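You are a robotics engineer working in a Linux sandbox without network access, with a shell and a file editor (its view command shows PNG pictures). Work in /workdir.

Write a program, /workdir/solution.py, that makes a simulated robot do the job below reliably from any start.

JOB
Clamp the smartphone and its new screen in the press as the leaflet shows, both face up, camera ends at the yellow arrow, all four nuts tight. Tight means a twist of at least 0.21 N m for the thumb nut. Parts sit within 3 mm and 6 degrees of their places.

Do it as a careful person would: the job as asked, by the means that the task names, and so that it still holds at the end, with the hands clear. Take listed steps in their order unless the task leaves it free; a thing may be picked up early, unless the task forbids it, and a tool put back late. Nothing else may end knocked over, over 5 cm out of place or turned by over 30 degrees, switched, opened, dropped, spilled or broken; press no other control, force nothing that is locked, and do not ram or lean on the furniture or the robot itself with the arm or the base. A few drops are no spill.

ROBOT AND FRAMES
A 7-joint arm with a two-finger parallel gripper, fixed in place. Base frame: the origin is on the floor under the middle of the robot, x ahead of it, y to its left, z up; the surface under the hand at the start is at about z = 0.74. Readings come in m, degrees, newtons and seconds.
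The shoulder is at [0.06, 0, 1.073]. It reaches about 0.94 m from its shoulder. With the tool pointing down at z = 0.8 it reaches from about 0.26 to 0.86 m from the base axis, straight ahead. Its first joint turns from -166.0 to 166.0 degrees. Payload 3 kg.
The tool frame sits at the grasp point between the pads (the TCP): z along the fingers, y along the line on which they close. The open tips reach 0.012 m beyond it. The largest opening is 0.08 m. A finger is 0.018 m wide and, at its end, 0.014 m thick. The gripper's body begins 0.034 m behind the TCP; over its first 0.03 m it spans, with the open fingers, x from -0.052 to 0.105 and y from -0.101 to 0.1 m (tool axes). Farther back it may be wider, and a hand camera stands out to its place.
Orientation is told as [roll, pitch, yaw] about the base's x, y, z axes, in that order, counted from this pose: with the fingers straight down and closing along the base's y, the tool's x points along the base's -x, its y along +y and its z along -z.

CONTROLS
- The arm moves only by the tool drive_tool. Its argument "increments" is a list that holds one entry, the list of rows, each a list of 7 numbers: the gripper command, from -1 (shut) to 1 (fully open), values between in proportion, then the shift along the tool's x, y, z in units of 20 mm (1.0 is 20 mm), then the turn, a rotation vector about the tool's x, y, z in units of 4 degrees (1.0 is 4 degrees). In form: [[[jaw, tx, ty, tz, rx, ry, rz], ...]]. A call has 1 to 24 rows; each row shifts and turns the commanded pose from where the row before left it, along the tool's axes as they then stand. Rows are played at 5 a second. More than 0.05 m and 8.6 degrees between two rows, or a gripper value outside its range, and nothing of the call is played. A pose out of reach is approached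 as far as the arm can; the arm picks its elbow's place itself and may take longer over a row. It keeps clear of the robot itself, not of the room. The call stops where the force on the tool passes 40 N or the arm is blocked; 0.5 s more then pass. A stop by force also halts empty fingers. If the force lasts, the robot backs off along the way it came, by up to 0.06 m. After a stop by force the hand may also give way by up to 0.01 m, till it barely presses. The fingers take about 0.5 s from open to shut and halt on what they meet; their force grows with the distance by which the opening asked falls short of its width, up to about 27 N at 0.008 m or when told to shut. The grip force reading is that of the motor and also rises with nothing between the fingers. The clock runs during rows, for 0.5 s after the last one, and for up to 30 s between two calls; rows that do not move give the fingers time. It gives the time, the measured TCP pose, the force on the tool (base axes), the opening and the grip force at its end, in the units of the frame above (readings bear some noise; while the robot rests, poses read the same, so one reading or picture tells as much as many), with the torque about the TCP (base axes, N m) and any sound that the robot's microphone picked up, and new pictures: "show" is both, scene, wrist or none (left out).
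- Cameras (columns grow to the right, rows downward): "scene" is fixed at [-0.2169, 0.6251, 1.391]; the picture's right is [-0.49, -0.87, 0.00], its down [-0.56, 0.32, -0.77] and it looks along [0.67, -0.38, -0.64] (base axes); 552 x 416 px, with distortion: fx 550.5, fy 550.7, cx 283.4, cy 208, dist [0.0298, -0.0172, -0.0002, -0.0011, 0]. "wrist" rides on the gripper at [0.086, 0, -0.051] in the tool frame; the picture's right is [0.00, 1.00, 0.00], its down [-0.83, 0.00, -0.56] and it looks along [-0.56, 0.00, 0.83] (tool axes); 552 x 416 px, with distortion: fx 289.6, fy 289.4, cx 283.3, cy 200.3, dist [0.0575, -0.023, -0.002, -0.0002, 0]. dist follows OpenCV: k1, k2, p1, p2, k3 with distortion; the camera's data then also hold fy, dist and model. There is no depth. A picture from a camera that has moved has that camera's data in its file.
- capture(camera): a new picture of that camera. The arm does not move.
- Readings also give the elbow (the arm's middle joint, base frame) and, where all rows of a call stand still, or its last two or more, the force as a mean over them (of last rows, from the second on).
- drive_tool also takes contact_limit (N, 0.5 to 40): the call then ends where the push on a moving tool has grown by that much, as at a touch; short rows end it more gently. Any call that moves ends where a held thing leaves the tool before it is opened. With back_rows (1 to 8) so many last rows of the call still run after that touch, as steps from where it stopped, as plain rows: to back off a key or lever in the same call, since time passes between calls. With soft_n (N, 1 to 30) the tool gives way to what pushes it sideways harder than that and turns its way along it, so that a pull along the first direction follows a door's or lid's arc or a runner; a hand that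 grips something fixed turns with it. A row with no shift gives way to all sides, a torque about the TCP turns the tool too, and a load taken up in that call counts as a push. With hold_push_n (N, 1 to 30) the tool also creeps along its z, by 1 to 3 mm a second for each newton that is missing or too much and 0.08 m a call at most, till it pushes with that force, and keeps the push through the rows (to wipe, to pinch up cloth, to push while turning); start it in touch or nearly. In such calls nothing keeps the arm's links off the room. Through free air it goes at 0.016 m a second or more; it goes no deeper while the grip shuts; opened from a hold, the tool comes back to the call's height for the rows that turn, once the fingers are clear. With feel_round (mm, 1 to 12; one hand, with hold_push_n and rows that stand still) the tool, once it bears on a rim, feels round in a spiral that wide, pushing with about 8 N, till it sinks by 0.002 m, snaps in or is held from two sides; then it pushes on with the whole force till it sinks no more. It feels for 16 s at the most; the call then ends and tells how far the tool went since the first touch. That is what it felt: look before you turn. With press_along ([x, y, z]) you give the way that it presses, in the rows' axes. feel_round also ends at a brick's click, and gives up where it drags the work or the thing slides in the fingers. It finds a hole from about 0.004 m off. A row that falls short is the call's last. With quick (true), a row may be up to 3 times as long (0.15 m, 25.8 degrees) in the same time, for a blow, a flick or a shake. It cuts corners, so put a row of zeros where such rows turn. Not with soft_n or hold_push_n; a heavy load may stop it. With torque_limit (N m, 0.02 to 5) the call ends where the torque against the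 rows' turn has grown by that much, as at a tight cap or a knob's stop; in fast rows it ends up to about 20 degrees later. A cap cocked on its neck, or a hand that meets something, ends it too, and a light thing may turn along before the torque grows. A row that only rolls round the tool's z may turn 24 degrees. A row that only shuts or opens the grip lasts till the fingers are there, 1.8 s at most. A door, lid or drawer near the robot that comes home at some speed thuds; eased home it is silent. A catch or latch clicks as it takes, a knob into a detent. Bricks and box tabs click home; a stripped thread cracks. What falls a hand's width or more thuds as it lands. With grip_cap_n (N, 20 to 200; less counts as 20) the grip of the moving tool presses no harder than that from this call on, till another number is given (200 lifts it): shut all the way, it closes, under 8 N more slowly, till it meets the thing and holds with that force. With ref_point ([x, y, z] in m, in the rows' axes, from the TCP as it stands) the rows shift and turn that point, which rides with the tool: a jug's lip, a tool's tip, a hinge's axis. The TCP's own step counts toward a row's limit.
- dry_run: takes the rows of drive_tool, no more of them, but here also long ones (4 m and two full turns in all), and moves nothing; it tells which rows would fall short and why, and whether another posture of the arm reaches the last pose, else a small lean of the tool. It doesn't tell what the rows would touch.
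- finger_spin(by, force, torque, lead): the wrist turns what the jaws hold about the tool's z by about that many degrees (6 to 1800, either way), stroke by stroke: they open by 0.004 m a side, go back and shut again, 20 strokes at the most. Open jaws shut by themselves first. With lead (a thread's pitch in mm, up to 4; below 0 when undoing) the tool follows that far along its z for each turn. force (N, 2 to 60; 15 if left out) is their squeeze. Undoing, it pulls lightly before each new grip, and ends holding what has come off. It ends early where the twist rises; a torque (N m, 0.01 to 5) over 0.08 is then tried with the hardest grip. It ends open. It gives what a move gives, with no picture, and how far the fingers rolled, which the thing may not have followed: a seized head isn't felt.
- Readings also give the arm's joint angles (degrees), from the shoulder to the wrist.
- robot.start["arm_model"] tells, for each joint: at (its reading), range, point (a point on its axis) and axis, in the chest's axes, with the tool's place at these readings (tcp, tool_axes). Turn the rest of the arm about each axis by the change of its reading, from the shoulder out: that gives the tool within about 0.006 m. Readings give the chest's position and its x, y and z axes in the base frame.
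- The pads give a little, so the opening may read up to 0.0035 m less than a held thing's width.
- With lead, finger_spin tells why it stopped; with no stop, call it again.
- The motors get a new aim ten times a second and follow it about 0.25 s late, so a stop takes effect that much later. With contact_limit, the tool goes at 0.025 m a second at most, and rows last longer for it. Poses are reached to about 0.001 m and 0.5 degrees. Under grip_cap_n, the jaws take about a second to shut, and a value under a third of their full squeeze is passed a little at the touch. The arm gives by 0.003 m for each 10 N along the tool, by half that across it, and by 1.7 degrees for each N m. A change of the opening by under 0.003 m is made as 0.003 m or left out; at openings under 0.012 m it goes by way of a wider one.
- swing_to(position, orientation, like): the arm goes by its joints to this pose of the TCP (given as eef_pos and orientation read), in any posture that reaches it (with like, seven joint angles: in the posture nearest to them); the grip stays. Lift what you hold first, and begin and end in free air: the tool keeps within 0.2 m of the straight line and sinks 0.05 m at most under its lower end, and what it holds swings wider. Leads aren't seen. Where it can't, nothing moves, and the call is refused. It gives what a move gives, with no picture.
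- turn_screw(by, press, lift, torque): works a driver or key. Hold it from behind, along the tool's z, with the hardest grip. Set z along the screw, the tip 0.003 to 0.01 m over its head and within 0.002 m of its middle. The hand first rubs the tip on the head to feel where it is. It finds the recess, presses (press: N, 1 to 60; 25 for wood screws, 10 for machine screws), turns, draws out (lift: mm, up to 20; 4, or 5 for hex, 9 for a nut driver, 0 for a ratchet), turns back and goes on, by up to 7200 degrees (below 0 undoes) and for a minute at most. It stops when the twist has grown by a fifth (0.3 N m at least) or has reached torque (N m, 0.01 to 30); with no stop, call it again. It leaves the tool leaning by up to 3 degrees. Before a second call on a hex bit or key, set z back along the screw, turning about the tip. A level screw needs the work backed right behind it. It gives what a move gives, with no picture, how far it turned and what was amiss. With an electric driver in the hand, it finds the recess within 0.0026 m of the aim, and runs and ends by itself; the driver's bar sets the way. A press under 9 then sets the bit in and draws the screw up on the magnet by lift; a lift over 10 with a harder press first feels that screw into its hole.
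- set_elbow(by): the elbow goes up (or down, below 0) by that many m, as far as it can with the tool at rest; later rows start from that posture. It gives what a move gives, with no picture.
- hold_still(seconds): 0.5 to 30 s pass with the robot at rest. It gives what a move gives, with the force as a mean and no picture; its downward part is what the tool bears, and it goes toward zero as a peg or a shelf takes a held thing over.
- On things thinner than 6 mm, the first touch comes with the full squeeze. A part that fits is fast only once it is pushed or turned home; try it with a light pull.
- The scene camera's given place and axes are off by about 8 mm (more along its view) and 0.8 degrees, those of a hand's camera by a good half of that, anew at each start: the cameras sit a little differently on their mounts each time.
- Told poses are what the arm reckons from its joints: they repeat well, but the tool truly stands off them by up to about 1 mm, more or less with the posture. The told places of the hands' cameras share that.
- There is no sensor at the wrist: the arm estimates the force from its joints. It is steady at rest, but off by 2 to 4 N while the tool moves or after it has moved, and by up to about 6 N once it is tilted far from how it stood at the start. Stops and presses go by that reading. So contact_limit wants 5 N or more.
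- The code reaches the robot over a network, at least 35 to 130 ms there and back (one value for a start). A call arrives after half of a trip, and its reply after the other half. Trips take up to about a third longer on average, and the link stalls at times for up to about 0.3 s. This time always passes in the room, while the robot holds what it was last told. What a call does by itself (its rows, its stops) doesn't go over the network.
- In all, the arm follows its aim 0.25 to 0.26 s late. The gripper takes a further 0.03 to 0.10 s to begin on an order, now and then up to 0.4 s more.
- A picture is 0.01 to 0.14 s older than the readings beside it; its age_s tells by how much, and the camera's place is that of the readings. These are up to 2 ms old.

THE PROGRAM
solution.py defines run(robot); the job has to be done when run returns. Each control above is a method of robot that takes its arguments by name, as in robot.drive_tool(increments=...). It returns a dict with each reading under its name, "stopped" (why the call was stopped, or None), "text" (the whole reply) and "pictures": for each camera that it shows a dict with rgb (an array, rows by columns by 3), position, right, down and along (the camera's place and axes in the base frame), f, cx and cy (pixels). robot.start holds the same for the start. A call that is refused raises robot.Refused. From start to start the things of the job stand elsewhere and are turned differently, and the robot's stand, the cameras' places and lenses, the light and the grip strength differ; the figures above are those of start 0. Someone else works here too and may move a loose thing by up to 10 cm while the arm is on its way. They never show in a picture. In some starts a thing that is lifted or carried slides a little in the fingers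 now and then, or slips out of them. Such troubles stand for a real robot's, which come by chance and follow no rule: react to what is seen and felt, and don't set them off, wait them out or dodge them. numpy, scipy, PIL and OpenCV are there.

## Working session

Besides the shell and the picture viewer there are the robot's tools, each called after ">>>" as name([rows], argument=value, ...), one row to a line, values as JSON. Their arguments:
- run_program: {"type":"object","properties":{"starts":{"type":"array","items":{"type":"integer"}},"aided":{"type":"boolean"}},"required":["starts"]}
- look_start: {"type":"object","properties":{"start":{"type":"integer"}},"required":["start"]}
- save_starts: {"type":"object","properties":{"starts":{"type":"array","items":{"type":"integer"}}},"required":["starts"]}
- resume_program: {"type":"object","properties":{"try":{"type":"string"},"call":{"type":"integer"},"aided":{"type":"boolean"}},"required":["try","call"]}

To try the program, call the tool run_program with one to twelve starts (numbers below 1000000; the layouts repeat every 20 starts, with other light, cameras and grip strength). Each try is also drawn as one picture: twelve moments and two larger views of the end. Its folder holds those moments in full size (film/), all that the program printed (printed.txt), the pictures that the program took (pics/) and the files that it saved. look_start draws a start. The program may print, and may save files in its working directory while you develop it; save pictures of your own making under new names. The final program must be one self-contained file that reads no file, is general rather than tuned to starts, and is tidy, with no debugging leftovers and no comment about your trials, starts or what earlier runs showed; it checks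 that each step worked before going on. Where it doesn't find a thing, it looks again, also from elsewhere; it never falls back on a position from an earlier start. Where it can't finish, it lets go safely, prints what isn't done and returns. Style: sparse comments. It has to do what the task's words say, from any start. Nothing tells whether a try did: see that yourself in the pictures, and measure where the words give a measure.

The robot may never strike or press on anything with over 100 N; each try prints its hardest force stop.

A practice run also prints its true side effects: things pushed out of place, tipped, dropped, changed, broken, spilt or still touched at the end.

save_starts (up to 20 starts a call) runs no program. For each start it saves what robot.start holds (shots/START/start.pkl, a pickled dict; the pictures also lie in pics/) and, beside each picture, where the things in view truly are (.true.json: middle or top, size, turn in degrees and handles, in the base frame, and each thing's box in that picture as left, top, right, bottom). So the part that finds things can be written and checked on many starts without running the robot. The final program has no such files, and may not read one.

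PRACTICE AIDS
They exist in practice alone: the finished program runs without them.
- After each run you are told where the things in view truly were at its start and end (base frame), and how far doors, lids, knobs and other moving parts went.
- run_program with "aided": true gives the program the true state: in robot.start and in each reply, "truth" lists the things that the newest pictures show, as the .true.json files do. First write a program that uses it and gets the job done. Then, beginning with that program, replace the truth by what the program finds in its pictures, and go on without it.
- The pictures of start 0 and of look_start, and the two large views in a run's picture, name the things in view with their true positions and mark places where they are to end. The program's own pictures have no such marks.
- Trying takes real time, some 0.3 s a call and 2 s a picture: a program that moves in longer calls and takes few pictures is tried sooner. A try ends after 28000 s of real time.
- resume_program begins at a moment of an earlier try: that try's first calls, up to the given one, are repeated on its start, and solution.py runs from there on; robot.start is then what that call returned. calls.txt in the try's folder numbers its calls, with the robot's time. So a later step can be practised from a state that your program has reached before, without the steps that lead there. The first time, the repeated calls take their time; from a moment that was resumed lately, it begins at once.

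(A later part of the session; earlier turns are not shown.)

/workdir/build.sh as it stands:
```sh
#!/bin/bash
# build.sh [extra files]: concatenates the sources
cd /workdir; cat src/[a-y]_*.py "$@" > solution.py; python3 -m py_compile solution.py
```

```bash
cd /workdir && cat src/e_arm.py src/f_grips.py
```

```text
# ---------------------------------------------------------------- moving

class Arm:
    """Moves the tool between absolute poses and keeps track of the commanded one."""

    def __init__(self, robot):
        self.robot = robot
        self.mount = np.eye(4)
        self.note(robot.start)
        self.aim = self.pose.copy()
        self.jaw = 1.0
        self.shoulder = np.array(robot.start["chest position"]) + robot.start["arm_model"]["point"][0]
        self.told_mount = inv(self.pose) @ self.look().told

    def note(self, reply):
        self.reply = reply
        self.pose = read_pose(reply)
        self.opening = reply["grip_width"]
        self.stopped = reply["stopped"]

    def bearing(self, T):
        return np.degrees(np.arctan2(T[..., 1, 3] - self.shoulder[1], T[..., 0, 3] - self.shoulder[0]))

    def twist(self, T):
        """The wrist's turn from the middle of its range, were the tool at T."""
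        return wrap(tool_yaw(T) - self.bearing(T) - 45)

    def spare_reach(self, T):
        axis = T[..., :3, 2]
        wrist = T[..., :3, 3] - 0.207 * axis - self.shoulder
        along = (wrist * axis).sum(-1)
        outer = 0.717 - np.hypot(along, np.sqrt(norm(wrist) ** 2 - along ** 2) - 0.088)
        return np.minimum(outer, norm(wrist[..., :2]) - 0.2)

    def play(self, poses, **options):
        """Sends poses as rows; returns False if a call was stopped."""
        for k in range(0, len(poses), 24):
            rows = []
            for T in poses[k:k + 24]:
                step = offset(inv(self.aim) @ T, np.eye(4))
                rows.append([self.jaw, *(step[:3] / 0.02).tolist(), *(np.degrees(step[3:]) / 4).tolist()])
                self.aim = T
            self.note(self.robot.drive_tool(increments=[rows], **options))
            error = offset(self.pose, self.aim)
            if self.stopped or norm(error[:3]) > 0.006 or norm(error[3:]) > 0.06:
                self.aim = self.pose.copy()
                return False
        return True

    def between(self, start, goal, shares):
        """Poses at these shares of the way from start to goal, turning the wrist the way its range allows."""
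        swing = wrap(tool_yaw(goal) - tool_yaw(start))
        if abs(swing) > 20:
            now = -45 - self.reply["joint angles"][6]
            swing = (self.twist(goal) - now - wrap(self.twist(start) - now)
                     + wrap(self.bearing(goal) - self.bearing(start)))
        swing = UP * np.radians(swing)
        lean = offset(pose(rot=spin(-swing)) @ goal, start)[3:]
        poses = np.tile(start, (len(shares), 1, 1))
        poses[:, :3, :3] = spin(np.outer(shares, swing)) @ spin(np.outer(shares, lean)) @ start[:3, :3]
        poses[:, :3, 3] += np.outer(shares, goal[:3, 3] - start[:3, 3])
        return poses

    def go(self, *legs, step=0.04, **options):
        """Eases along each leg: a pose to go straight to, or many close ones to follow."""
        rows = [self.aim]
        for leg in legs:
            poses = self.between(rows[-1], leg, np.linspace(0, 1, 200)) if leg.ndim == 2 else leg
            effort = np.r_[0, np.cumsum(np.maximum(*strides(poses) / [[step], [7.5]]))]
            n = int(np.ceil(effort[-1] * 1.05))
            speeds = np.ones(1) if n < 2 else np.r_[0.5, np.ones(n - 1), 0.5]
            marks = np.searchsorted(effort, np.cumsum(speeds)[:-1] / speeds.sum() * effort[-1])
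            rows += [*poses[marks], poses[-1], poses[-1]]
        return self.play(rows[1:-1], **options)

    def feel_to(self, goal, step=0.01):
        """Goes towards goal until something is in the way; gives the distance that is left."""
        left = np.inf
        for _ in range(4):
            arrived = self.go(goal, step=step, contact_limit=7)
            before, left = left, norm(goal[:3, 3] - self.pose[:3, 3])
            if arrived or left < 0.003 or left > before - 0.001:
                break
        return left

    def settle(self, goal, within=0.35 * MM):
        """Works off what the joints' friction leaves of the way to a nearby goal."""
        for _ in range(4):
            error = offset(goal, self.pose)
            if norm(error[:2]) < within and abs(error[2]) < 2 * within and norm(error[3:]) < 18 * within:
                break
            if norm(error[:3]) > 0.01 or norm(error[3:]) > 0.1 or not self.play([nudged(self.aim, 0.8 * error)]):
                break

    def set_jaw(self, width):
        self.jaw = float(np.clip(width / 0.04 - 1, -1, 1))

    def open_to(self, width):
        self.set_jaw(width)
        self.play([self.aim] * 4)

    def adopt(self, reply):
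        """Takes over from a call that moved the tool by itself."""
        self.note(reply)
        self.aim = self.pose.copy()

    def look(self):
        picture = self.robot.capture(camera="wrist")["pictures"]["wrist"]
        return View(picture, self.mount, self.pose, self.opening)

    def viewpoint(self, target, yaw, slant, distance):
        """The tool pose from which the camera sees target from that far, slant degrees off the vertical."""
        along = self.told_mount[:3, 2]
        T = tool_pose((0, 0, 0), yaw, np.degrees(np.arctan2(-along[0], along[2])) - slant)
        camera = T @ self.told_mount
        return shifted(T, target - distance * camera[:3, 2] - camera[:3, 3])



# ---------------------------------------------------------------- the job, and ways to hold its parts

class Part:
    def __init__(self, kind, T):
        self.kind, self.shape, self.pose = kind, SHAPES[kind], T


class Seat:
    """A part's place in the press (mm). Its guides begin at the height entry; it may come to rest slack too high."""

    def __init__(self, kind, x, y, z, entry, yaw=0, slack=0):
        self.kind, self.shape = kind, SHAPES[kind]
        self.pose, self.depth, self.slack = pose(np.array([x, y, z]) * MM, yaw), entry - z * MM, slack * MM
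        self.done = False


def leaflet_steps():
    sheets = zip(SHEETS, (0, 4, 11, 13, 17))
    return ([Seat("fence", -72, 0, 0, PIN_TOP), Seat("fence", 72, 0, 0, PIN_TOP, 180)]
            + [Seat(kind, 0, 0, z, SHAPES["fence"].height) for kind, z in sheets]
            + [Seat("bar", x, 0, 25, STUD_TOP) for x in (-38, 38)]
            + [Seat("washer", x, y, 35, STUD_TOP) for x, y in STUDS]
            + [Seat("nut", x, y, 37, STUD_TOP, slack=8) for x, y in STUDS])


class Hold:
    """The ways to grip a kind of part, plainest first, as tool poses in its frame.

    In mm: its width, the fingertips' height over its underside, and how far off its middle they may be.
    """

    def __init__(self, width, tips, yaws, span=0, roll=8):
        self.width = width * MM
        alongs = np.linspace(-span, span, 2 * round(span / 6) + 1)
        yaw, along, pitch, roll, gap = np.array(np.meshgrid(
            yaws, alongs, np.arange(-30, 31, 5), np.arange(-roll, roll + 1, 2), (6, 3.5, 1.5))).reshape(5, -1)
        cost = np.abs(along) / 12 + np.abs(pitch) / 5 + np.abs(roll) / 1.5 + (6 - gap) ** 2 / 5
        height = tips - width / 2 * np.abs(np.sin(np.radians(roll)))
        poses = backed(tool_pose((heading(yaw) * along[:, None] + UP * height[:, None]) * MM, yaw, pitch, roll), TIPS)
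        order = np.argsort(cost, kind="stable")
        self.poses, self.costs, self.openings = poses[order], cost[order], (width + 2 * gap[order]) * MM


SHEETS = ("red pad", "phone", "screen", "green pad", "block")
ROUND = np.arange(0, 360, 15)
HOLDS = {
    "fence": Hold(19, 5, (90, 270), 18),
    "red pad": Hold(59, -1, (0, 180), 48),
    "phone": Hold(59, 0, (0, 180), 48),
    "screen": Hold(59, -2, (0, 180), 48),
    "green pad": Hold(59, -1, (0, 180), 48),
    "block": Hold(59, 0, (0, 180), 48),
    "bar": Hold(22, 1.5, (90, 270), 54, 14),
    "washer": Hold(18, -3, ROUND, roll=0),
    "nut": Hold(28, 2.5, ROUND),
}
RESTS = {"fence": 0, "bar": 0, "nut": 2 * MM}
STANDS = 11 * MM

Grip = namedtuple("Grip", "cost pose opening bite turn")
Push = namedtuple("Push", "start by")


class Planner:
    """Chooses grips, pushes and ways that are in reach and keep the hand off everything else."""

    RING = np.array([(-180, 0, 0), (-150, -110, 0), (-50, -110, 0), (50, -110, 0), (150, -110, 0),
                     (180, 0, 0), (140, 95, 0), (40, 95, 0), (-40, 95, 0), (-140, 95, 0)]) * MM

    def __init__(self, arm, terrain, press):
        self.arm, self.terrain, self.press = arm, terrain, press

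    def free(self, poses):
        return (self.arm.spare_reach(poses) > 0) & (self.terrain.clearance(poses, HAND, 3) > 3 * MM)

    def roomy(self, T):
        return self.terrain.clearance(T, np.vstack([HAND, finger_points(0.06)]), 10) > 0.015

    def strain(self, poses):
        return np.maximum(np.abs(self.arm.twist(poses)) - 90, 0) / 30

    def can_place(self, poses, width):
        return self.free(poses) & (self.terrain.clearance(poses, finger_points(width + 0.006), 1) > -0.01)

    def grip(self, part, seat, most=None):
        """The plainest grip by which a part can be taken where it lies and set in its seat."""
        hold, best = HOLDS[part.kind], None
        for first in range(0, most or len(hold.poses), 400):
            if best and best.cost <= hold.costs[first]:
                break
            for opening in np.unique(hold.openings):
                index = first + np.flatnonzero(hold.openings[first:first + 400] == opening)
                best = min(filter(None, [best, *self.grips(part, seat, index, opening)]), key=lambda g: g.cost, default=None)
        return best

    def grips(self, part, seat, index, opening):
        hold, shape, arm = HOLDS[part.kind], part.shape, self.arm
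        at = part.pose @ hold.poses[index]
        fingers = np.vstack([finger_points(opening), finger_points(hold.width - MM)])
        lift = np.maximum(0, 0.6 * MM - self.terrain.clearance(at, fingers, 1))
        at = raised(at, lift)
        local = inv(part.pose) @ at
        bite = shape.height - (local[:, 2] @ [0, 0, TIPS, 1] + np.abs(local[:, 2, 1]) * hold.width / 2)
        cost = hold.costs[index] + lift / 0.002 + self.strain(at)
        keep = np.flatnonzero(bite > np.clip(0.4 * shape.height - MM, 0.3 * MM, 4 * MM))
        keep = keep[self.free(at[keep])]
        for back in (0.015, 0.035):
            near = backed(at[keep], back)
            keep = keep[self.free(near) & (self.terrain.clearance(near, fingers, 1) > 0)]
        for turn in np.arange(0, 360, shape.period or 30) if len(keep) else ():
            to = self.press @ seat.pose @ pose(yaw=turn) @ local[keep]
            total = cost[keep] + self.strain(to) + np.abs(arm.twist(to) - arm.twist(at[keep])) / 200
            total += np.abs(arm.twist(at[keep]) - arm.twist(arm.aim)) / 300
            fine = np.flatnonzero(self.can_place(to, hold.width))
            if len(fine):
                k = fine[total[fine].argmin()]
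                yield Grip(total[k], local[keep[k]], opening, bite[keep[k]], turn)

    def push(self, part, seat):
        """The first of up to three straight pushes that bring a part to where it can be gripped."""
        places, tried = [(levelled(part.pose), None)], []
        for _ in range(3):
            options = [(shifted(T, push.by), first or push) for T, first in places for push in self.pushes(part.shape, T)]
            places = []
            for T, first in sorted(options, key=lambda o: norm(o[0][:3, 3] - part.pose[:3, 3])):
                if all(norm(T[:3, 3] - other) > 0.015 for other in tried):
                    tried.append(T[:3, 3])
                    places.append((T, first))
                    if all(self.grip(Part(part.kind, shifted(T, share * first.by)), seat, 400)
                           for share in (0, -0.01 / norm(first.by))):
                        return first
        return None

    def pushes(self, shape, T):
        lengths = np.arange(0, 0.135, 0.005)
        centre = middle(shape, T)
        outline = apply(T, shape.rim) - centre
        rim = outline - 0.003 * np.sign(outline @ T[:3, :2]) @ T[:3, :2].T
        turn, pitch, aside = np.array(np.meshgrid((0, 90, 180, 270), (0, -10, 10, -20, 20), (0, -3, 3))).reshape(3, -1)
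        for angle in yaw_of(T) + np.arange(0, 360, 90 if shape.period else 45):
            way = heading(angle)
            places = centre + rim + lengths[:, None, None] * way
            slides = (self.terrain.under(places) < T[2, 3] + 2 * MM) & self.terrain.top[self.terrain.cells(places)]
            behind = (outline @ way).min() - np.where(turn % 180, 0.019, 0.014) - np.abs(pitch) * 0.15 * MM
            tips = centre + behind[:, None] * way + aside[:, None] * MM * heading(angle + 90)
            tips[:, 2] = T[2, 3] + 2 * MM + 0.009 * np.abs(np.sin(np.radians(pitch)))
            starts = backed(tool_pose(tips, angle + turn, pitch), TIPS)
            poses = np.repeat(starts[:, None], len(lengths), 1)
            poses[..., :3, 3] += lengths[:, None] * way
            fine = self.free(poses) & (self.terrain.clearance(poses, finger_points(0), 1) > 0) & slides.all(1)
            fine = np.cumprod(fine, 1) > 0
            cost = np.abs(pitch) / 5 + np.abs(aside) + self.strain(starts)
            for k in range(6, len(lengths), 4):
                if fine[:, k].any():
                    yield Push(starts[np.where(fine[:, k], cost, np.inf).argmin()], lengths[k] * way)

    def way(self, goal, load=None):
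        """Legs to goal that clear everything. A load is taken by the way that keeps it lowest, lest it fall."""
        start = self.arm.aim
        ring = list(apply(self.press, self.RING))
        pairs = list(zip(ring, ring[1:] + ring[:1]))
        best = None
        for vias in [[], [(start[:3, 3] + goal[:3, 3]) / 2], *([p] for p in ring), *pairs, *(p[::-1] for p in pairs)]:
            corners = np.array([start[:3, 3], *vias, goal[:3, 3]])
            run = np.r_[0, np.cumsum(norm(np.diff(corners[:, :2], axis=0)) + 1e-6)]
            plans = [(corners, run / run[-1])]
            if vias:
                plans += [(corners, np.minimum(run / run[-2], 1)),
                          (np.insert(corners, 1, corners[1], 0), np.r_[0, 0, np.ones(len(vias) + 1)])]
            for corners, shares in plans:
                cost, poses = self.traverse(start, goal, corners, shares, load)
                if not best or cost < best[0]:
                    best = cost, poses
            if load is None and best[1][:, 2, 3].max() < max(start[2, 3], goal[2, 3]) + 0.08 and best[0] < 1e4:
                break
        return best[1][0], best[1], goal

    def traverse(self, start, goal, corners, shares, load):
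        """Close poses through corners, with these shares of the turn done at them, just over the terrain."""
        turn = strides(self.arm.between(start, goal, np.linspace(0, 1, 9)))[1].sum()
        steps = np.maximum(norm(np.diff(corners[:, :2], axis=0)) / 0.005, np.diff(shares) * turn / 2)
        marks = np.r_[0, np.cumsum(np.ceil(steps + 1e-6))]
        index = np.arange(marks[-1] + 1)
        poses = self.arm.between(start, goal, np.interp(index, marks, shares))
        poses[:, :3, 3] = np.c_[np.interp(index, marks, corners[:, 0]), np.interp(index, marks, corners[:, 1]), 0 * index]
        low = np.vstack([finger_points(self.arm.opening), *([] if load is None else [load])])
        need = 0.009 - np.minimum(self.terrain.clearance(poses, HAND, 3), self.terrain.clearance(poses, low, 6))
        need = np.maximum(need, self.terrain.level + 0.022 - (low @ poses[:, 2, :3].T).min(0))
        if load is None:
            need = np.maximum(need, np.linspace(start[2, 3], goal[2, 3], len(index)))
        need[[0, -1]] = np.maximum(need[[0, -1]], [start[2, 3], goal[2, 3]])
        poses[:, 2, 3] = (need - 0.008 * np.maximum(np.abs(index - index[:, None]) - 2, 0)).max(1)
        cost = len(index) + np.abs(np.diff(np.r_[start[2, 3], poses[:, 2, 3], goal[2, 3]])).sum() / 0.005
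        if load is not None:
            points = load @ np.swapaxes(poses[:, :3, :3], 1, 2) + poses[:, None, :3, 3]
            heights = np.array([points[..., 2].min(1), self.terrain.under(points, 6).max(1)]) - self.terrain.level
            cost += ((heights / [[0.04], [0.025]]) ** 2).sum()
        return cost + 1e4 * (self.arm.spare_reach(poses).min() < -0.002), poses
```

```bash
cd /workdir && cat src/g_job.py
```

```text
# ---------------------------------------------------------------- keeping track of the bench

class Trouble(Exception):
    """A step didn't go as it should."""


class Bench:
    """Finds the press and the loose parts, and takes the hand around among them."""

    def __init__(self, robot, seats):
        self.robot, self.arm, self.seats = robot, Arm(robot), seats
        self.press = self.planner = None
        self.loose, self.bumps, self.ghosts = [], [], []

    def travel(self, goal, load=None):
        legs = self.planner.way(goal, load) if self.planner else [goal]
        if not self.arm.go(*legs, step=0.04 if load is None else 0.025):
            raise Trouble(f"the arm stopped on its way ({self.arm.stopped})")

    def look_from(self, target, yaw, slant, distance):
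        """A picture of target, from the free viewpoint in reach that is nearest to the wanted one."""
        arm = self.arm
        changes = sorted(product((0, 25, -25, 50, -50, 90, -90, 180), (0, 10, 20, 30, -10, -20), (0, 0.04, 0.08)),
                         key=lambda c: abs(c[0]) / 40 + abs(c[1]) / 10 + c[2] / 0.03)
        for turn, lean, farther in changes:
            T = arm.viewpoint(target, yaw + turn, slant + lean, distance + farther)
            if arm.spare_reach(T) > 0.015 and (not self.planner or self.planner.roomy(T)):
                try:
                    self.travel(T)
                except Trouble as trouble:
                    log("view", trouble)  # DEV
                    pass
                break
        return arm.look()

    def look_over(self, x, y, turn, slant, distance, z=-PLATE):
        return self.look_from(apply(self.press, [x, y, z]), yaw_of(self.press) + turn, slant, distance)

    def find_press(self):
        scene = View(self.robot.start["pictures"]["scene"])
        centre = scene.on_level(scene.centre, BENCH_HEIGHT + PLATE)
        outwards = self.arm.bearing(pose(centre))
        for aside, turn, distance in ((0, 0, 0.5), (0.15, 20, 0.42), (-0.15, -20, 0.42), (0, 40, 0.36)):
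            target = centre + aside * heading(outwards + 90)
            view = self.look_from(target, outwards + turn, 0, distance)
            fits = [Fit(PRESS, T, [view], sigmas(5, 6, 0.5, 3)) for T in search(PRESS, view, pose(target), (0.3, 0.3))]
            for fit in distinct(fits, 0.05):
                if self.gauge_press(fit):
                    return
        raise Trouble("the press wasn't found")

    def gauge_press(self, first):
        """Looks at the press from all round, which also gives the camera's true seat."""
        fits, self.press, self.arm.mount = [first], first.pose, np.eye(4)
        for turn, slant, distance in ((90, 5, 0.32), (20, 30, 0.2), (90, 45, 0.2), (180, 45, 0.24), (180, 10, 0.22)):
            view = self.look_over(0, 0, turn, slant, distance, 0.02)
            fit = Fit(PRESS, self.press, [view], sigmas(4, 5, 0.6, 1), reach=9)
            log("cal", fit)  # DEV
            if fit.good:
                fits.append(fit)
                self.arm.mount, self.press = calibrate(fits, self.press)
        return len(fits) > 3

    def fitted(self):
        return [Part(s.kind, self.press @ s.pose) for s in self.seats if s.done]

    def others(self, part=None):
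        return [p for p in self.loose + self.fitted() if p is not part]

    def set_apart(self, part=None):
        """From now on, plans treat everything but this part as in the way."""
        self.planner.terrain.update(self.others(part), self.bumps)

    def blockers(self, point, parts):
        near = [p for p in parts if norm(p.pose[:2, 3] - point[:2]) < p.shape.radius + 0.1]
        return solids(PRESS, self.press) + [b for p in near for b in solids(p.shape, p.pose, -0.5 * MM)]

    def plausible(self, kind, fit):
        x, y, z = apply(inv(self.press), middle(fit.shape, fit.pose))
        within = -0.52 < x < 0.38 and -0.3 < y < 0.18 and -0.026 < z < 0.075
        if not (within and fit.good and fit.support > 0.65 and fit.shown > 0.6 and tilt_of(fit.pose) < 40):
            return False
        taken = self.fitted() + self.ghosts * int(fit.support < 0.85)
        if any(p.kind == kind and norm(p.pose[:2, 3] - fit.pose[:2, 3]) < 0.012 for p in taken):
            return False
        view, rim = fit.views[0], fit.shape.rim
        rgb = view.sample(view.project(apply(fit.pose, rim * (1 + 0.014 / norm(rim))[:, None])))
        return abs(x) < 0.13 and abs(y) < 0.09 or (painted("wood", rgb) | painted("blue", rgb)).mean() > 0.3

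    def detect(self, kind, view, height, half):
        shape = SHAPES[kind]
        level = self.press @ pose([0, 0, height + shape.height])
        level[:3, 3] = view.on_level(view.centre, level[2, 3])
        blockers = solids(PRESS, self.press)
        fits = [best_fit(shape, T, view, blockers, sigmas(4, 4, 3, 4), 4) for T in search(shape, view, level, half, most=8)]
        return [fit for fit in fits if self.plausible(kind, fit)]

    def survey(self, seat, effort=0):
        """Finds all loose parts anew; with effort, from other places and with more looks for the seat's part."""
        turn = 90 + (0, 25, -25)[effort % 3]
        wide = [self.look_over(-0.08, -0.05, 90, 0, 0.5)]
        views = [self.look_over(x, -0.05, turn, 0, 0.36) for x in (-0.3, 0.17)]
        found = {kind: [] for kind in SHAPES}
        for kind in {s.kind for s in self.seats if not s.done}:
            for view in views:
                found[kind] += self.detect(kind, view, RESTS.get(kind, STANDS) - PLATE, (0.3, 0.25))
        if self.planner:
            view = self.look_over(0, 0, turn, 10, 0.26)
            for height in np.arange(-PLATE, STUD_TOP, 0.015):
                found[seat.kind] += self.detect(seat.kind, view, height, (0.15, 0.12))
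        for x, y in ((0.22, 0.03), (0.2, -0.15), (0, -0.15), (-0.25, -0.15), (-0.25, 0.03)) if effort else ():
            view = self.look_over(x, y, turn, 15, 0.25)
            found[seat.kind] += self.detect(seat.kind, view, 0.004 - PLATE, (0.2, 0.16))
        self.loose = []
        for kind, fits in found.items():
            wanted = sum(s.kind == kind and not s.done for s in self.seats)
            fits = distinct(fits, 0.014)
            for fit in fits: log("found", kind, fit)  # DEV
            self.loose += [Part(kind, levelled(f.pose) if tilt_of(f.pose) < 6 else f.pose) for f in fits[:wanted]]
        self.planner = Planner(self.arm, Terrain(self.press, wide + views, self.others()), self.press)

    def spot(self, part, view):
        """The part in a close picture, near where it is thought to lie."""
        shape, blockers = part.shape, self.blockers(part.pose[:3, 3], self.others(part))
        level = raised(levelled(part.pose), shape.height)
        guesses = [part.pose] + search(shape, view, level, (0.012, 0.012), blockers, 2)
        fits = [best_fit(shape, T, view, blockers, sigmas(6, 4, 2, 3), 9) for T in guesses]
        return max((fit for fit in fits if fit.good and fit.shown > 0.4), key=lambda f: f.support, default=None)

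    def pinpoint(self, part, tool=None):
        """Measures a part from two places: on the way to a grip (a tool pose in its frame), or else from over it."""
        shape, T, views = part.shape, part.pose, []
        blockers = self.blockers(T[:3, 3], self.others(part))
        self.set_apart()
        for back, slant in ((0.1, 10), (0.04, 40)):
            if tool is None:
                views.append(self.look_from(middle(shape, T), yaw_of(self.press) + 90, slant, 0.2))
            else:
                self.travel(backed(pose(T[:3, 3], rot=part.pose[:3, :3]) @ tool, back))
                views.append(self.arm.look())
            fit = self.spot(part, views[0]) if len(views) == 1 else Fit(shape, T, views, sigmas(4, 4, 3, 2), blockers, 9)
            log("look", fit)  # DEV
            if not (fit and fit.good):
                self.ghosts.append(part)
                raise Trouble(f"the {part.kind} isn't where it was")
            T = fit.pose if shape.period else fit.pose @ pose(yaw=yaw_of(part.pose) - yaw_of(fit.pose))
        part.pose = levelled(T) if tilt_of(T) < (1.5 if shape.period else 4) else T
        self.set_apart(part)


# ---------------------------------------------------------------- doing the job

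class Job(Bench):
    def __init__(self, robot):
        super().__init__(robot, leaflet_steps())
        self.held = None

    def choose(self, seat):
        """The loose part that is easiest to grip for this seat; if none can be gripped, one is pushed free."""
        options = []
        for part in [p for p in self.loose if p.kind == seat.kind]:
            self.set_apart(part)
            options.append((part, self.planner.grip(part, seat)))
        if not options:
            raise Trouble(f"no {seat.kind} was found")
        return min(options, key=lambda o: o[1].cost if o[1] else np.inf)

    def push_free(self, part, seat):
        arm = self.arm
        push = self.planner.push(part, seat)
        if not push:
            raise Trouble(f"the {part.kind} lies where the hand can't get at it")
        log("push", apply(inv(self.press), push.start[:3, 3]) * 1e3, push.by @ self.press[:3, :3] * 1e3)  # DEV
        arm.set_jaw(0)
        self.set_apart()
        self.travel(raised(push.start, 0.03))
        arm.settle(arm.aim)
        if arm.feel_to(push.start) > 0.003:
            raise Trouble(f"no room to push the {part.kind}")
        arm.go(shifted(push.start, push.by), step=0.005, contact_limit=15)
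        moved = arm.pose[:3, 3] - push.start[:3, 3]
        arm.go(shifted(arm.aim, -0.004 * push.by / norm(push.by)))
        arm.go(raised(arm.aim, 0.04))
        part.pose = shifted(part.pose, moved * max(0, 1 - 0.005 / norm(moved)))

    def pick(self, part, grip):
        arm, hold = self.arm, HOLDS[part.kind]
        goal = part.pose @ grip.pose
        arm.set_jaw(grip.opening)
        near = backed(goal, 0.03)
        if norm(offset(near, arm.aim)[3:]) > 0.05 or norm(near[:3, 3] - arm.aim[:3, 3]) > 0.02:
            self.set_apart()
            self.travel(near)
            self.set_apart(part)
        arm.go(backed(goal, 0.02))
        arm.settle(backed(goal, 0.02), 0.5 * MM)
        touch = 2.5 * MM * (grip.bite < 2.5 * MM)
        left = arm.feel_to(raised(arm.aim @ pose([0, 0, 0.02]), -touch))
        log("down", left, arm.stopped, offset(arm.pose, goal) * 1e3)  # DEV
        if left > touch + max(2 * MM, grip.bite / 2):
            tips = finger_points(grip.opening)
            self.bumps.append(apply(arm.pose, tips[tips[:, 2] > TIPS - MM]))
            arm.go(near)
            raise Trouble(f"the fingers met something beside the {part.kind}")
        if touch:
            arm.go(raised(arm.aim, arm.pose[2, 3] - arm.aim[2, 3] + 0.2 * MM))
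        arm.open_to(0)
        log("shut", arm.opening, arm.reply["grasp_force"])  # DEV
        if abs(arm.opening - hold.width + MM) > 0.003:
            arm.open_to(grip.opening)
            arm.go(near)
            raise Trouble(f"the {part.kind} wasn't gripped")
        self.held = inv(arm.pose) @ part.pose
        self.gauge_held(part, arm.look())

    def gauge_held(self, part, view):
        """Measures how the part sits in the fingers."""
        arm, shape = self.arm, part.shape
        if arm.opening < HOLDS[part.kind].width - 0.005:
            raise Trouble(f"the {part.kind} slipped out")
        fit = Fit(shape, arm.pose @ self.held, [view], sigmas(2, 0.7, 1.5, 2), reach=9)
        log("held", fit, arm.opening, offset(inv(arm.pose) @ fit.pose, self.held) * 1e3)  # DEV
        if fit.support < 0.72:
            slides = [self.held] + [pose([x, 0, z], rot=spin([0, pitch, 0])) @ self.held
                                    for x in np.arange(-3, 4) * 0.004 for z in (0, 0.004) for pitch in (-0.15, 0, 0.15)]
            other = max((Fit(shape, arm.pose @ T, [view], sigmas(4, 3, 8, 5), reach=9) for T in slides),
                        key=lambda f: f.support * np.sqrt(f.shown))
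            log("slid", other, offset(inv(arm.pose) @ other.pose, self.held) * 1e3)  # DEV
            fit = other if other.support > fit.support + 0.05 else fit
        if fit.support < 0.5:
            raise Trouble(f"the {part.kind} isn't seen in the fingers")
        self.held = inv(arm.pose) @ fit.pose

    def carry(self, part, T):
        self.travel(T @ inv(self.held), apply(self.held, part.shape.rim))

    def place(self, part, seat, turn):
        """Lowers the held part into its seat and lets go; gives how far over the seat that was."""
        arm, width = self.arm, HOLDS[part.kind].width
        target = seat.pose @ pose(yaw=turn)
        for _ in range(3):
            before = self.held
            self.carry(part, raised(self.press @ target, seat.depth + 0.012))
            view = arm.look()
            self.gauge_held(part, view)
            if norm(offset(self.held, before)[3:]) < 0.05:
                break
        blockers = [b for p in [Part(part.kind, arm.pose @ self.held)] + self.fitted() for b in solids(p.shape, p.pose, MM)]
        press = Fit(PRESS, self.press, [view], sigmas(0.7, 0.5, 0.1, 0.2), blockers)
        log("press", press, offset(press.pose, self.press) * 1e3)  # DEV
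        goal = press.pose @ target @ inv(self.held)
        if not self.planner.can_place(raised(goal, 0.003), width):
            raise Trouble(f"the {part.kind} sits badly in the fingers")
        arm.go(raised(goal, seat.depth + 0.003))
        arm.settle(raised(goal, seat.depth + 0.003))
        dip = -apply(inv(self.held), finger_points(width))[:, 2].min()
        bottom = goal[2, 3] + (dip + 0.7 * MM if dip > -0.5 * MM else -0.002)
        arm.feel_to(raised(arm.aim, bottom - arm.pose[2, 3]), 0.004)
        gap = arm.pose[2, 3] - goal[2, 3]
        log("set", gap, offset(arm.pose, goal) * 1e3, bool(arm.stopped))  # DEV
        if part.kind not in SHEETS and gap > seat.slack + max(dip, 0) + 0.002:
            arm.adopt(self.robot.drive_tool(increments=[[[arm.jaw, 0, 0, 0, 0, 0, 0]] * 5], hold_push_n=10, feel_round=3,
                                            press_along=(-arm.pose[2, :3]).tolist()))
            log("felt", arm.stopped, offset(arm.pose, goal) * 1e3)  # DEV
            arm.feel_to(raised(arm.aim, bottom - arm.pose[2, 3]), 0.004)
            gap = arm.pose[2, 3] - goal[2, 3]
            log("set again", gap, arm.opening)  # DEV
            if gap > seat.depth - 0.004:
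                arm.go(raised(arm.aim, 0.012))
                raise Trouble(f"the {part.kind} doesn't go on")
        self.let_go(width, seat.depth + 0.06)
        return gap

    def let_go(self, width, rise):
        self.arm.open_to(width + 0.008)
        self.held = None
        self.arm.go(raised(self.arm.aim, rise))

    def put_back(self, part):
        """Sets a part that is still in the fingers down where it was taken."""
        arm, width = self.arm, HOLDS[part.kind].width
        if arm.opening > width - 0.005:
            try:
                self.carry(part, raised(part.pose, 0.012))
                arm.feel_to(raised(arm.aim, -0.025), 0.004)
            except Trouble:
                pass
        self.let_go(width, 0.04)

    def is_seated(self, seat, looks):
        T = self.press @ seat.pose
        guess = raised(T, 0.75 * seat.slack)
        blockers = self.blockers(T[:3, 3], [])
        for turn in looks:
            view = self.arm.look() if turn is None else self.look_over(*seat.pose[:2, 3], turn, 15, 0.17, seat.pose[2, 3])
            fit = Fit(seat.shape, guess, [view], sigmas(2, 2, 2, 2), blockers)
            error = offset(fit.pose, T)
            log("seated", fit, error * 1e3)  # DEV
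            if (fit.support > 0.5 and fit.paint > 0.6 and norm(error[:2]) < 2.5 * MM and error[2] < seat.slack + 2.5 * MM
                    and np.degrees(norm(error[3:])) < (2 if seat.shape.period else 5)):
                return True
        return False

    def install(self, seat):
        setbacks = 0
        while setbacks < 8:
            part = None
            try:
                part, grip = self.choose(seat)
                log("==", seat.kind, grip and np.r_[grip.cost, grip.opening * 1e3, grip.bite * 1e3, tilt_of(grip.pose), grip.pose[:3, 3] * 1e3])  # DEV
                self.arm.set_jaw(max(HOLDS[seat.kind].width + 0.012, 0.04))
                self.pinpoint(part, grip and grip.pose)
                grip = self.planner.grip(part, seat)
                if not grip:
                    setbacks += 0.5
                    self.push_free(part, seat)
                    continue
                self.pick(part, grip)
                gap = self.place(part, seat, grip.turn)
                self.loose.remove(part)
                self.set_apart()
                if self.is_seated(seat, (None, 90, 180)):
                    seat.done = True
                    return gap
                raise Trouble(f"the {seat.kind} isn't in its place")
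            except (Trouble, self.robot.Refused) as trouble:
                log("TROUBLE", trouble)  # DEV
                reason, setbacks = trouble, setbacks + 1
                if self.held is not None:
                    self.put_back(part)
                self.survey(seat, int(setbacks) * (part is None))
        raise Trouble(reason)

    # ------------------------------------------------------------ the nuts

    def reach_nut(self, seat, gap=0.0):
        """Puts the open fingers round a nut, the wrist wound back for a long stroke."""
        arm = self.arm
        point = apply(self.press @ seat.pose, [0, 0, gap + 1.5 * MM + TIPS])
        T = tool_pose(point, arm.bearing(pose(point)) + 160)
        arm.set_jaw(HOLDS["nut"].width + 0.012)
        self.set_apart()
        arm.go(raised(arm.aim, max(0, T[2, 3] + 0.03 - arm.aim[2, 3])))
        self.travel(raised(T, 0.03))
        if arm.feel_to(T) > 0.004:
            raise Trouble("the fingers don't get round a nut")
        arm.settle(T, 0.5 * MM)

    def spin_nut(self, seat, degrees, gap=0.0):
        """Spins a nut on; gives False if it got hard to turn."""
        arm = self.arm
        self.reach_nut(seat, gap)
        while degrees > 30:
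            arm.adopt(self.robot.finger_spin(by=min(degrees, 900), lead=THREAD / MM))
            log("spin", degrees, arm.reply["fingers rolled"], arm.stopped)  # DEV
            if arm.stopped:
                return False
            degrees -= max(arm.reply["fingers rolled"], 100)
        return True

    def pull_up(self, seat, idle):
        """Turns a nut slowly with the hardest grip and gives the twists read; idle collects those with open fingers."""
        arm = self.arm

        def twists(count):
            for _ in range(count):
                arm.play([arm.aim @ pose(yaw=2.5), arm.aim @ pose(yaw=5)])
                yield arm.reply["torque"][2]

        self.reach_nut(seat)
        idle.extend(twists(5))
        arm.open_to(0)
        if abs(arm.opening - HOLDS["nut"].width) > 0.004:
            raise Trouble("a nut isn't on its stud")
        readings = list(twists(14))
        arm.open_to(HOLDS["nut"].width + 0.012)
        return readings

    def tighten(self):
        """Brings the nuts down evenly, then pulls them up crosswise until two rounds find them all tight."""
        nuts = slack = [seat for seat in self.seats if seat.kind == "nut"]
        for _ in range(3):
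            slack = [seat for seat in slack if self.spin_nut(seat, 260)]
        firm = 0
        for _ in range(10):
            idle = []
            twists = np.array([self.pull_up(seat, idle) for seat in nuts]) - np.mean(idle)
            # The fingers slip over the flats of a tight nut: the twist that it holds is at the peaks.
            peaks = ((twists[:, 1:] + twists[:, :-1]) / 2).max(1)
            log("pull", np.mean(idle), twists.mean(1) * 100, peaks * 100)  # DEV
            slack = [seat for seat, twist in zip(nuts, twists.mean(1)) if twist < SNUG]
            firm = 0 if slack else firm + 1
            if firm > 1 and peaks.min() > TIGHT:
                return peaks
            for seat in slack:
                self.spin_nut(seat, 150)
        raise Trouble(f"the nuts only take {np.round(peaks, 2)} N m")

    def run(self):
        try:
            self.find_press()
            self.survey(self.seats[0])
            for seat in self.seats:
                gap = self.install(seat)
                if seat.kind == "nut":
                    # Stopping short of the washer keeps the bar level while the other nuts aren't on.
                    self.spin_nut(seat, (gap - 0.8 * MM) / THREAD * 360, gap)
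            twists = self.tighten()
            print(f"Done: the press is assembled, and the nuts take {np.round(twists, 2)} N m.")
        except (Trouble, self.robot.Refused) as trouble:
            missing = [seat.kind for seat in self.seats if not seat.done]
            print(f"Not done: {', '.join(missing + ['tightening the nuts'])}. Reason: {trouble}.")
        self.arm.open_to(max(self.arm.opening, 0.04))
        self.arm.go(raised(self.arm.aim, max(0, BENCH_HEIGHT + 0.25 - self.arm.aim[2, 3])))


def run(robot):
    Job(robot).run()
```

```bash
cd /workdir && cat x_dev.py x_quick.py x_spin.py dev.py t6.py tz.py mont.py crop.py; ls runs; df -h /workdir | tail -1
```

```text
import pickle as _pk, time as _time, traceback as _tb
np.set_printoptions(precision=2, suppress=True, linewidth=170)
_LOG, _FITS, _OUT = [], [], open("dev.txt", "w")


class Rec:
    def __init__(s, robot):
        s.r, s.start, s.Refused = robot, robot.start, robot.Refused
        _LOG.append(("start", {}, s.strip(robot.start)))

    def strip(s, o):
        return {k: ({c: {a: b for a, b in p.items() if a != "rgb"} for c, p in v.items()} if k == "pictures" else v) for k, v in o.items()}

    def __getattr__(s, name):
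        f = getattr(s.r, name)

        def call(**k):
            t = _time.time(); o = f(**k)
            _LOG.append((name, k, dict(s.strip(o), real=_time.time() - t)))
            return o
        return call


_look = Arm.look
def _look2(s):
    v = _look(s); v.call = len(_LOG) - 1; return v
Arm.look = _look2


def log(*a):
    for x in a:
        if isinstance(x, Fit):
            name = next((k for k, v in SHAPES.items() if v is x.shape), "press")
            _FITS.append((len(_LOG) - 1, a[0], name, x.pose, [(v.call, v.camera, v.tool, v.opening) for v in x.views]))
    print(len(_LOG) - 1, *[round(float(x), 4) if isinstance(x, (float, np.floating)) else x for x in a], file=_OUT, flush=True)


def run(robot):
    t = _time.time()
    try:
        dev_main(Rec(robot))
    except Exception:
        log(_tb.format_exc()); print(_tb.format_exc()[-600:])
    _pk.dump((_LOG, _FITS), open("log.pkl", "wb"))
    print("troubles:", [l.split(" ", 2)[::2] for l in (x.strip()[:60] for x in open("dev.txt")) if " TROUBLE " in l][:8])
    print("calls", len(_LOG), "real", round(_time.time() - t), "robot", [o["time"] for n, k, o in _LOG if "time" in o][-1])


def dev_main(robot):
    Job(robot).run()


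def dev_main(robot):
    Job.tighten = lambda s: 0
    Job.spin_nut = lambda s, *a: True
    Job(robot).run()

def run(robot):
    robot.start["pictures"]=robot.capture(camera="wrist")["pictures"]; a=Arm(robot); P=pose([.5173,.3557,.756],-45)
    def truth(k):
        t=robot.capture(camera='scene').get('truth',[])+robot.capture(camera='wrist').get('truth',[])
        x,y=STUDS[k]; c=apply(P,[x*MM,y*MM,0])
        return [round(q['yaw']) for q in t if q['name'] in('thumb nut',) and norm(q['centre'][:2]-c[:2])<.01][:1]
    def at(k,z):
        x,y=STUDS[k]; T=tool_pose(apply(P,[x*MM,y*MM,z*MM]),190)
        a.jaw=.05; a.go(raised(a.aim,.04),raised(T,.04),T); a.settle(T,.4*MM,.5)
    def roll(deg,n,label):
        out=[]
        for i in range(n):
            T=a.aim@pose(yaw=deg); a.play([T,T,T]); out.append(f"{a.reply['torque'][2]:.2f}")
        print(label,' '.join(out),'yaw',round(tool_yaw(a.pose),1),round(tool_yaw(a.aim),1),a.reply['grasp_force'],a.opening,a.force)
    import pickle
    out={}
    def sweep(name,n,steps=10):
        rows=[]
        for j in range(n):
            for d in (4,-4):
                for i in range(steps):
                    T=a.aim@pose(yaw=d); a.play([T,T]); rows.append((d,tool_yaw(a.pose),a.reply['torque'][2],*a.force))
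        out[name]=np.array(rows)
    at(3,51); print(truth(3))
    a.go(a.aim@pose(yaw=60))
    sweep('free',5)
    a.open_to(0,5)
    sweep('held',7); print(truth(3))
    a.open_to(.042,3)
    pickle.dump(out,open('out.pkl','wb'))
import sys,os,glob,pickle,json
_src=''.join(open(f).read() for f in sorted(glob.glob('/workdir/src/[a-y]_*.py')))
exec(compile(_src,'SRC','exec'))
from mont import mont
np.set_printoptions(precision=3,suppress=True,linewidth=170)
def load(run):
    """views with truth from a recorded log"""
    out=[]; last=None
    for name,k,o in pickle.load(open(f'/workdir/runs/{run}/log.pkl','rb')):
        if 'eef_pos' in o: last=o
        if name=='capture' and k['camera']=='wrist':
            v=View(o['pictures']['wrist'],tool=read_pose(last),opening=last['grip_width']); v.truth=o.get('truth'); out.append(v)
    return out
def bgr(v,s=1):
    im=np.clip(v.rgb[...,::-1],0,255).astype(np.uint8)
    return cv2.resize(im,None,fx=s,fy=s,interpolation=cv2.INTER_CUBIC) if s!=1 else im.copy()
# offline: survey + planning on the recorded survey logs
from t2 import *
import dev
dev.log=lambda *a:None
class FakeArm(Arm):
    def __init__(s): s.shoulder=np.array([.06,0,1.073]); s.aim=tool_pose([.5,.3,1],45); s.opening=.08; s.reply={'joint angles':[0]*7}
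def bench(s):
    V=load(f'006_start{s}'); mount,press,fits=calib(V)
    J=Job.__new__(Job); J.arm=FakeArm(); J.seats=leaflet_steps(); J.press=press; J.planner=None; J.loose=[];J.bumps=[];J.ghosts=[]
    it=iter(V[:3]); J.look_over=lambda *a:next(it)
    J.truth={tuple(x['centre']):x for v in V for x in v.truth}
    t=time.time(); J.survey(J.seats[0]); J.t=time.time()-t
    return J
if __name__=='__main__':
  for s in map(int,sys.argv[1:]):
    J=bench(s); out=[]
    for p in J.loose:
        m=middle(p.shape,p.pose); c=min((x for x in J.truth.values() if NAME.get(x['name'])==p.kind),key=lambda x:norm(m-x['centre']))
        e=(m-c['centre'])*1e3
        if norm(e)>2.5 or c['tilt']>3 or tilt_of(p.pose)>4: out.append(f"{p.kind} e{e.round()} tilt {tilt_of(p.pose):.0f}/{c['tilt']}")
    print(s,len(J.loose),round(J.t,1),out)
    for p in J.loose:
        if tilt_of(p.pose)<5: p.pose=levelled(p.pose)
    for seat in J.seats:
        t=time.time()
        try: part,g=J.choose(seat)
        except Trouble as e: print('  ',e); seat.done=True; continue
        if not g:
            J.set_apart(part); pu=J.planner.push(part,seat); print('   ',seat.kind,'no grip',apply(inv(J.press),part.pose[:3,3])*1e3,pu and (apply(inv(J.press),pu.start[:3,3])*1e3,pu.by@J.press[:3,:3]*1e3),round(time.time()-t,1))
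        elif g.cost>2.5 or time.time()-t>2: print('   ',seat.kind,f'cost {g.cost:.1f} open {g.opening*1e3:.0f} bite {g.bite*1e3:.1f}',(g.pose@[0,0,TIPS,1])[:3]*1e3,Rotation.from_matrix((g.pose@DOWN)[:3,:3]).as_euler('yxz',True).round(),round(time.time()-t,1))
        J.loose.remove(part); seat.done=True
import pickle,sys,numpy as np
L,F=pickle.load(open(f'runs/{sys.argv[1]}/log.pkl','rb'))
last=None
for i,(n,k,o) in enumerate(L):
    if n=='capture' and o.get('truth'):
        s=[(t['name'].split()[-1][:5],round(t['centre'][2]*1000-756),t['tilt']) for t in o['truth'] if t['centre'][2]>.756 and t['name'] not in('leaflet','collar nut') and 'fence' not in t['name']]
        s=' '.join(f"{a}{b}"+(f"/{c}" if c else '') for a,b,c in s)
        if i>=int(sys.argv[2]) and s!=last: print(i,s)
        last=s
import sys, cv2, numpy as np
def mont(files, out, cols, scale=1.0, label=True):
    ims=[]
    for f in files:
        im=cv2.imread(f) if isinstance(f,str) else f
        if scale!=1: im=cv2.resize(im,None,fx=scale,fy=scale,interpolation=cv2.INTER_CUBIC if scale>1 else cv2.INTER_AREA)
        if label and isinstance(f,str): cv2.putText(im,f[-34:],(3,12),0,0.4,(0,255,255),1)
        ims.append(im)
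    h=max(i.shape[0] for i in ims); w=max(i.shape[1] for i in ims)
    ims=[cv2.copyMakeBorder(i,0,h-i.shape[0],0,w-i.shape[1],cv2.BORDER_CONSTANT) for i in ims]
    while len(ims)%cols: ims.append(np.zeros_like(ims[0]))
    cv2.imwrite(out,np.vstack([np.hstack(ims[i:i+cols]) for i in range(0,len(ims),cols)]))
if __name__=='__main__':
    mont(sys.argv[4:],sys.argv[1],int(sys.argv[2]),float(sys.argv[3]))
import cv2,numpy as np
from mont import mont
def crop(f,x,y,w,h,s): 
    im=cv2.imread(f)[y:y+h,x:x+w]; return cv2.resize(im,None,fx=s,fy=s,interpolation=cv2.INTER_CUBIC)
002_start1
003_start0
004_start0
005_start0
006_start22
006_start24
006_start27
006_start29
006_start32
006_start35
007_start27
008_start20
009_start20
010_start20
011_start20
012_start20
013_start20
014_start20
015_start22
015_start24
015_start27
015_start32
/dev/vda        252G  1.7G   80G   2% /
```

```bash
cd /workdir && cat t2.py t7.py && ./build.sh x_dev.py x_quick.py && time python3 t6.py 35
```

```text
from dev import *
import time
NAME={'end fence':'fence','red silicone pad':'red pad','open smartphone':'phone','new screen':'screen','green foam pad':'green pad','pressure block':'block','clamp bar':'bar','washer':'washer','thumb nut':'nut'}
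TOP={'fence':20,'red pad':15,'phone':18,'screen':13,'green pad':15,'block':19,'bar':10,'washer':13,'nut':16}
def calib(V):
    c=V[0].on_level(V[0].centre,.756)
    F=distinct([Fit(PRESS,T,[V[0]],sigmas(5,6,.5,3)) for T in search(PRESS,V[0],pose(c),(.3,.3))],.05)
    press=F[0].pose; fits=[]; mount=np.eye(4)
    for v in [V[0]]+V[3:]:
        v.remount(mount); f=Fit(PRESS,press,[v],sigmas(4,5,.6,1),reach=9); f.relative=inv(v.camera)@f.pose
        if f.good: fits.append(f); mount,press=calibrate(fits,press)
        else: print('  bad',f)
    for v in V: v.remount(mount)
    return mount,press,fits
if __name__=='__main__':
  for s in (22,24,27,29,32,35):
    V=load(f'006_start{s}'); t=time.time()
    mount,press,fits=calib(V)
    print(s,offset(mount,np.eye(4))*1e3,press[:3,3],round(yaw_of(press),2),[round(float(f.support),2) for f in fits],np.array([norm(offset(f.views[0].camera@f.relative,press)[:3])*1e3 for f in fits]),round(time.time()-t,1))
    truth={}
    for v in V:
        for x in v.truth: truth[tuple(x['centre'])]=x
    t=time.time(); out=[]
    for k,sh in SHAPES.items():
        fs=[]
        for v in V[1:3]:
            lv=press@pose([*apply(inv(press),v.eye)[:2],TOP[k]*MM-PLATE])
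            fs+=[Fit(sh,T,[v],sigmas(4,3,3,4),reach=4) for T in search(sh,v,lv,(.3,.25),most=8)]
        for f in distinct(fs,.015):
            m=middle(sh,f.pose); c=min((x for x in truth.values() if NAME[x['name']]==k),key=lambda x:norm(m-x['centre']))
            e=(m-c['centre'])*1e3
            out.append(f"{k[:3]} {norm(e[:2]):.0f}/{e[2]:.0f} s{f.support:.2f}"+(f" y{wrap(yaw_of(f.pose)-c['yaw']):.0f}" if sh.period==360 else '')+(f" @{np.round(apply(inv(press),m)[:2],2)}" if norm(e)>6 else ''))
    print('   ',len(out),round(time.time()-t,1),' | '.join(out))
# offline: draw routes
from t6 import *
ims=[]
for s in map(int,sys.argv[1:]):
    J=bench(s); T=J.planner.terrain; a=J.arm
    im=cv2.applyColorMap(np.clip(np.sqrt(T.heights/.25)*255,0,255).astype(np.uint8),cv2.COLORMAP_BONE)
    for seat in J.seats:
        try: part,g=J.choose(seat)
        except Trouble as e: seat.done=True; continue
        if g:
            J.set_apart(part); g=J.planner.grip(part,seat)
            a.aim=part.pose@g.pose; a.opening=HOLDS[part.kind].width; a.reply={'joint angles':[0]*6+[-45-a.twist(a.aim)]}
            held=inv(g.pose); goal=raised(J.press@seat.pose@pose(yaw=g.turn),seat.depth+.012)@g.pose
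            t=time.time(); legs=J.planner.way(goal,apply(held,part.shape.rim)); P=legs[1]
            rows=[]; a.play=lambda r,**k:rows.extend(r); a.go(*legs,step=.025); st=strides(np.array([a.aim]+rows))
            c=(P@held)[:,:3,3]; r,q=T.cells(c); h=c[:,2]-T.level
            print(seat.kind,len(rows),round(time.time()-t,2),st.max(1).round(3),'hmax',round(h.max()*1e3),'share high',round((h>.045).mean(),2))
            for y,x,z in zip(r,q,h): cv2.circle(im,(int(x),int(y)),2,[int(v) for v in cv2.applyColorMap(np.uint8([[min(255,z*2500)]]),cv2.COLORMAP_JET)[0,0]],-1)
        J.loose.remove(part); seat.done=True
    ims.append(im[::-1][180:720,200:1080])
mont(ims,'v/a.png',2)
35 17 16.3 ['red pad e[ 2.  0. -1.] tilt 0/0', 'nut e[48. 29. -3.] tilt 18/0', 'nut e[ 1. -2. -3.] tilt 0/0']
    green pad cost 6.4 open 71 bite 1.1 [ 0.     0.    -0.205] [  0.  -6. 180.] 0.1
    bar no grip [ 46.993 101.781 -16.163] None 1.0
    nut cost 4.7 open 40 bite 11.3 [-0.     0.     2.718] [-20.   0.  -0.] 0.2
    nut cost 5.4 open 40 bite 10.0 [-0.511 -0.025  4.03 ] [-20.   0.  -0.] 0.1
real	0m23.550s
user	0m22.431s
sys	0m0.801s
```

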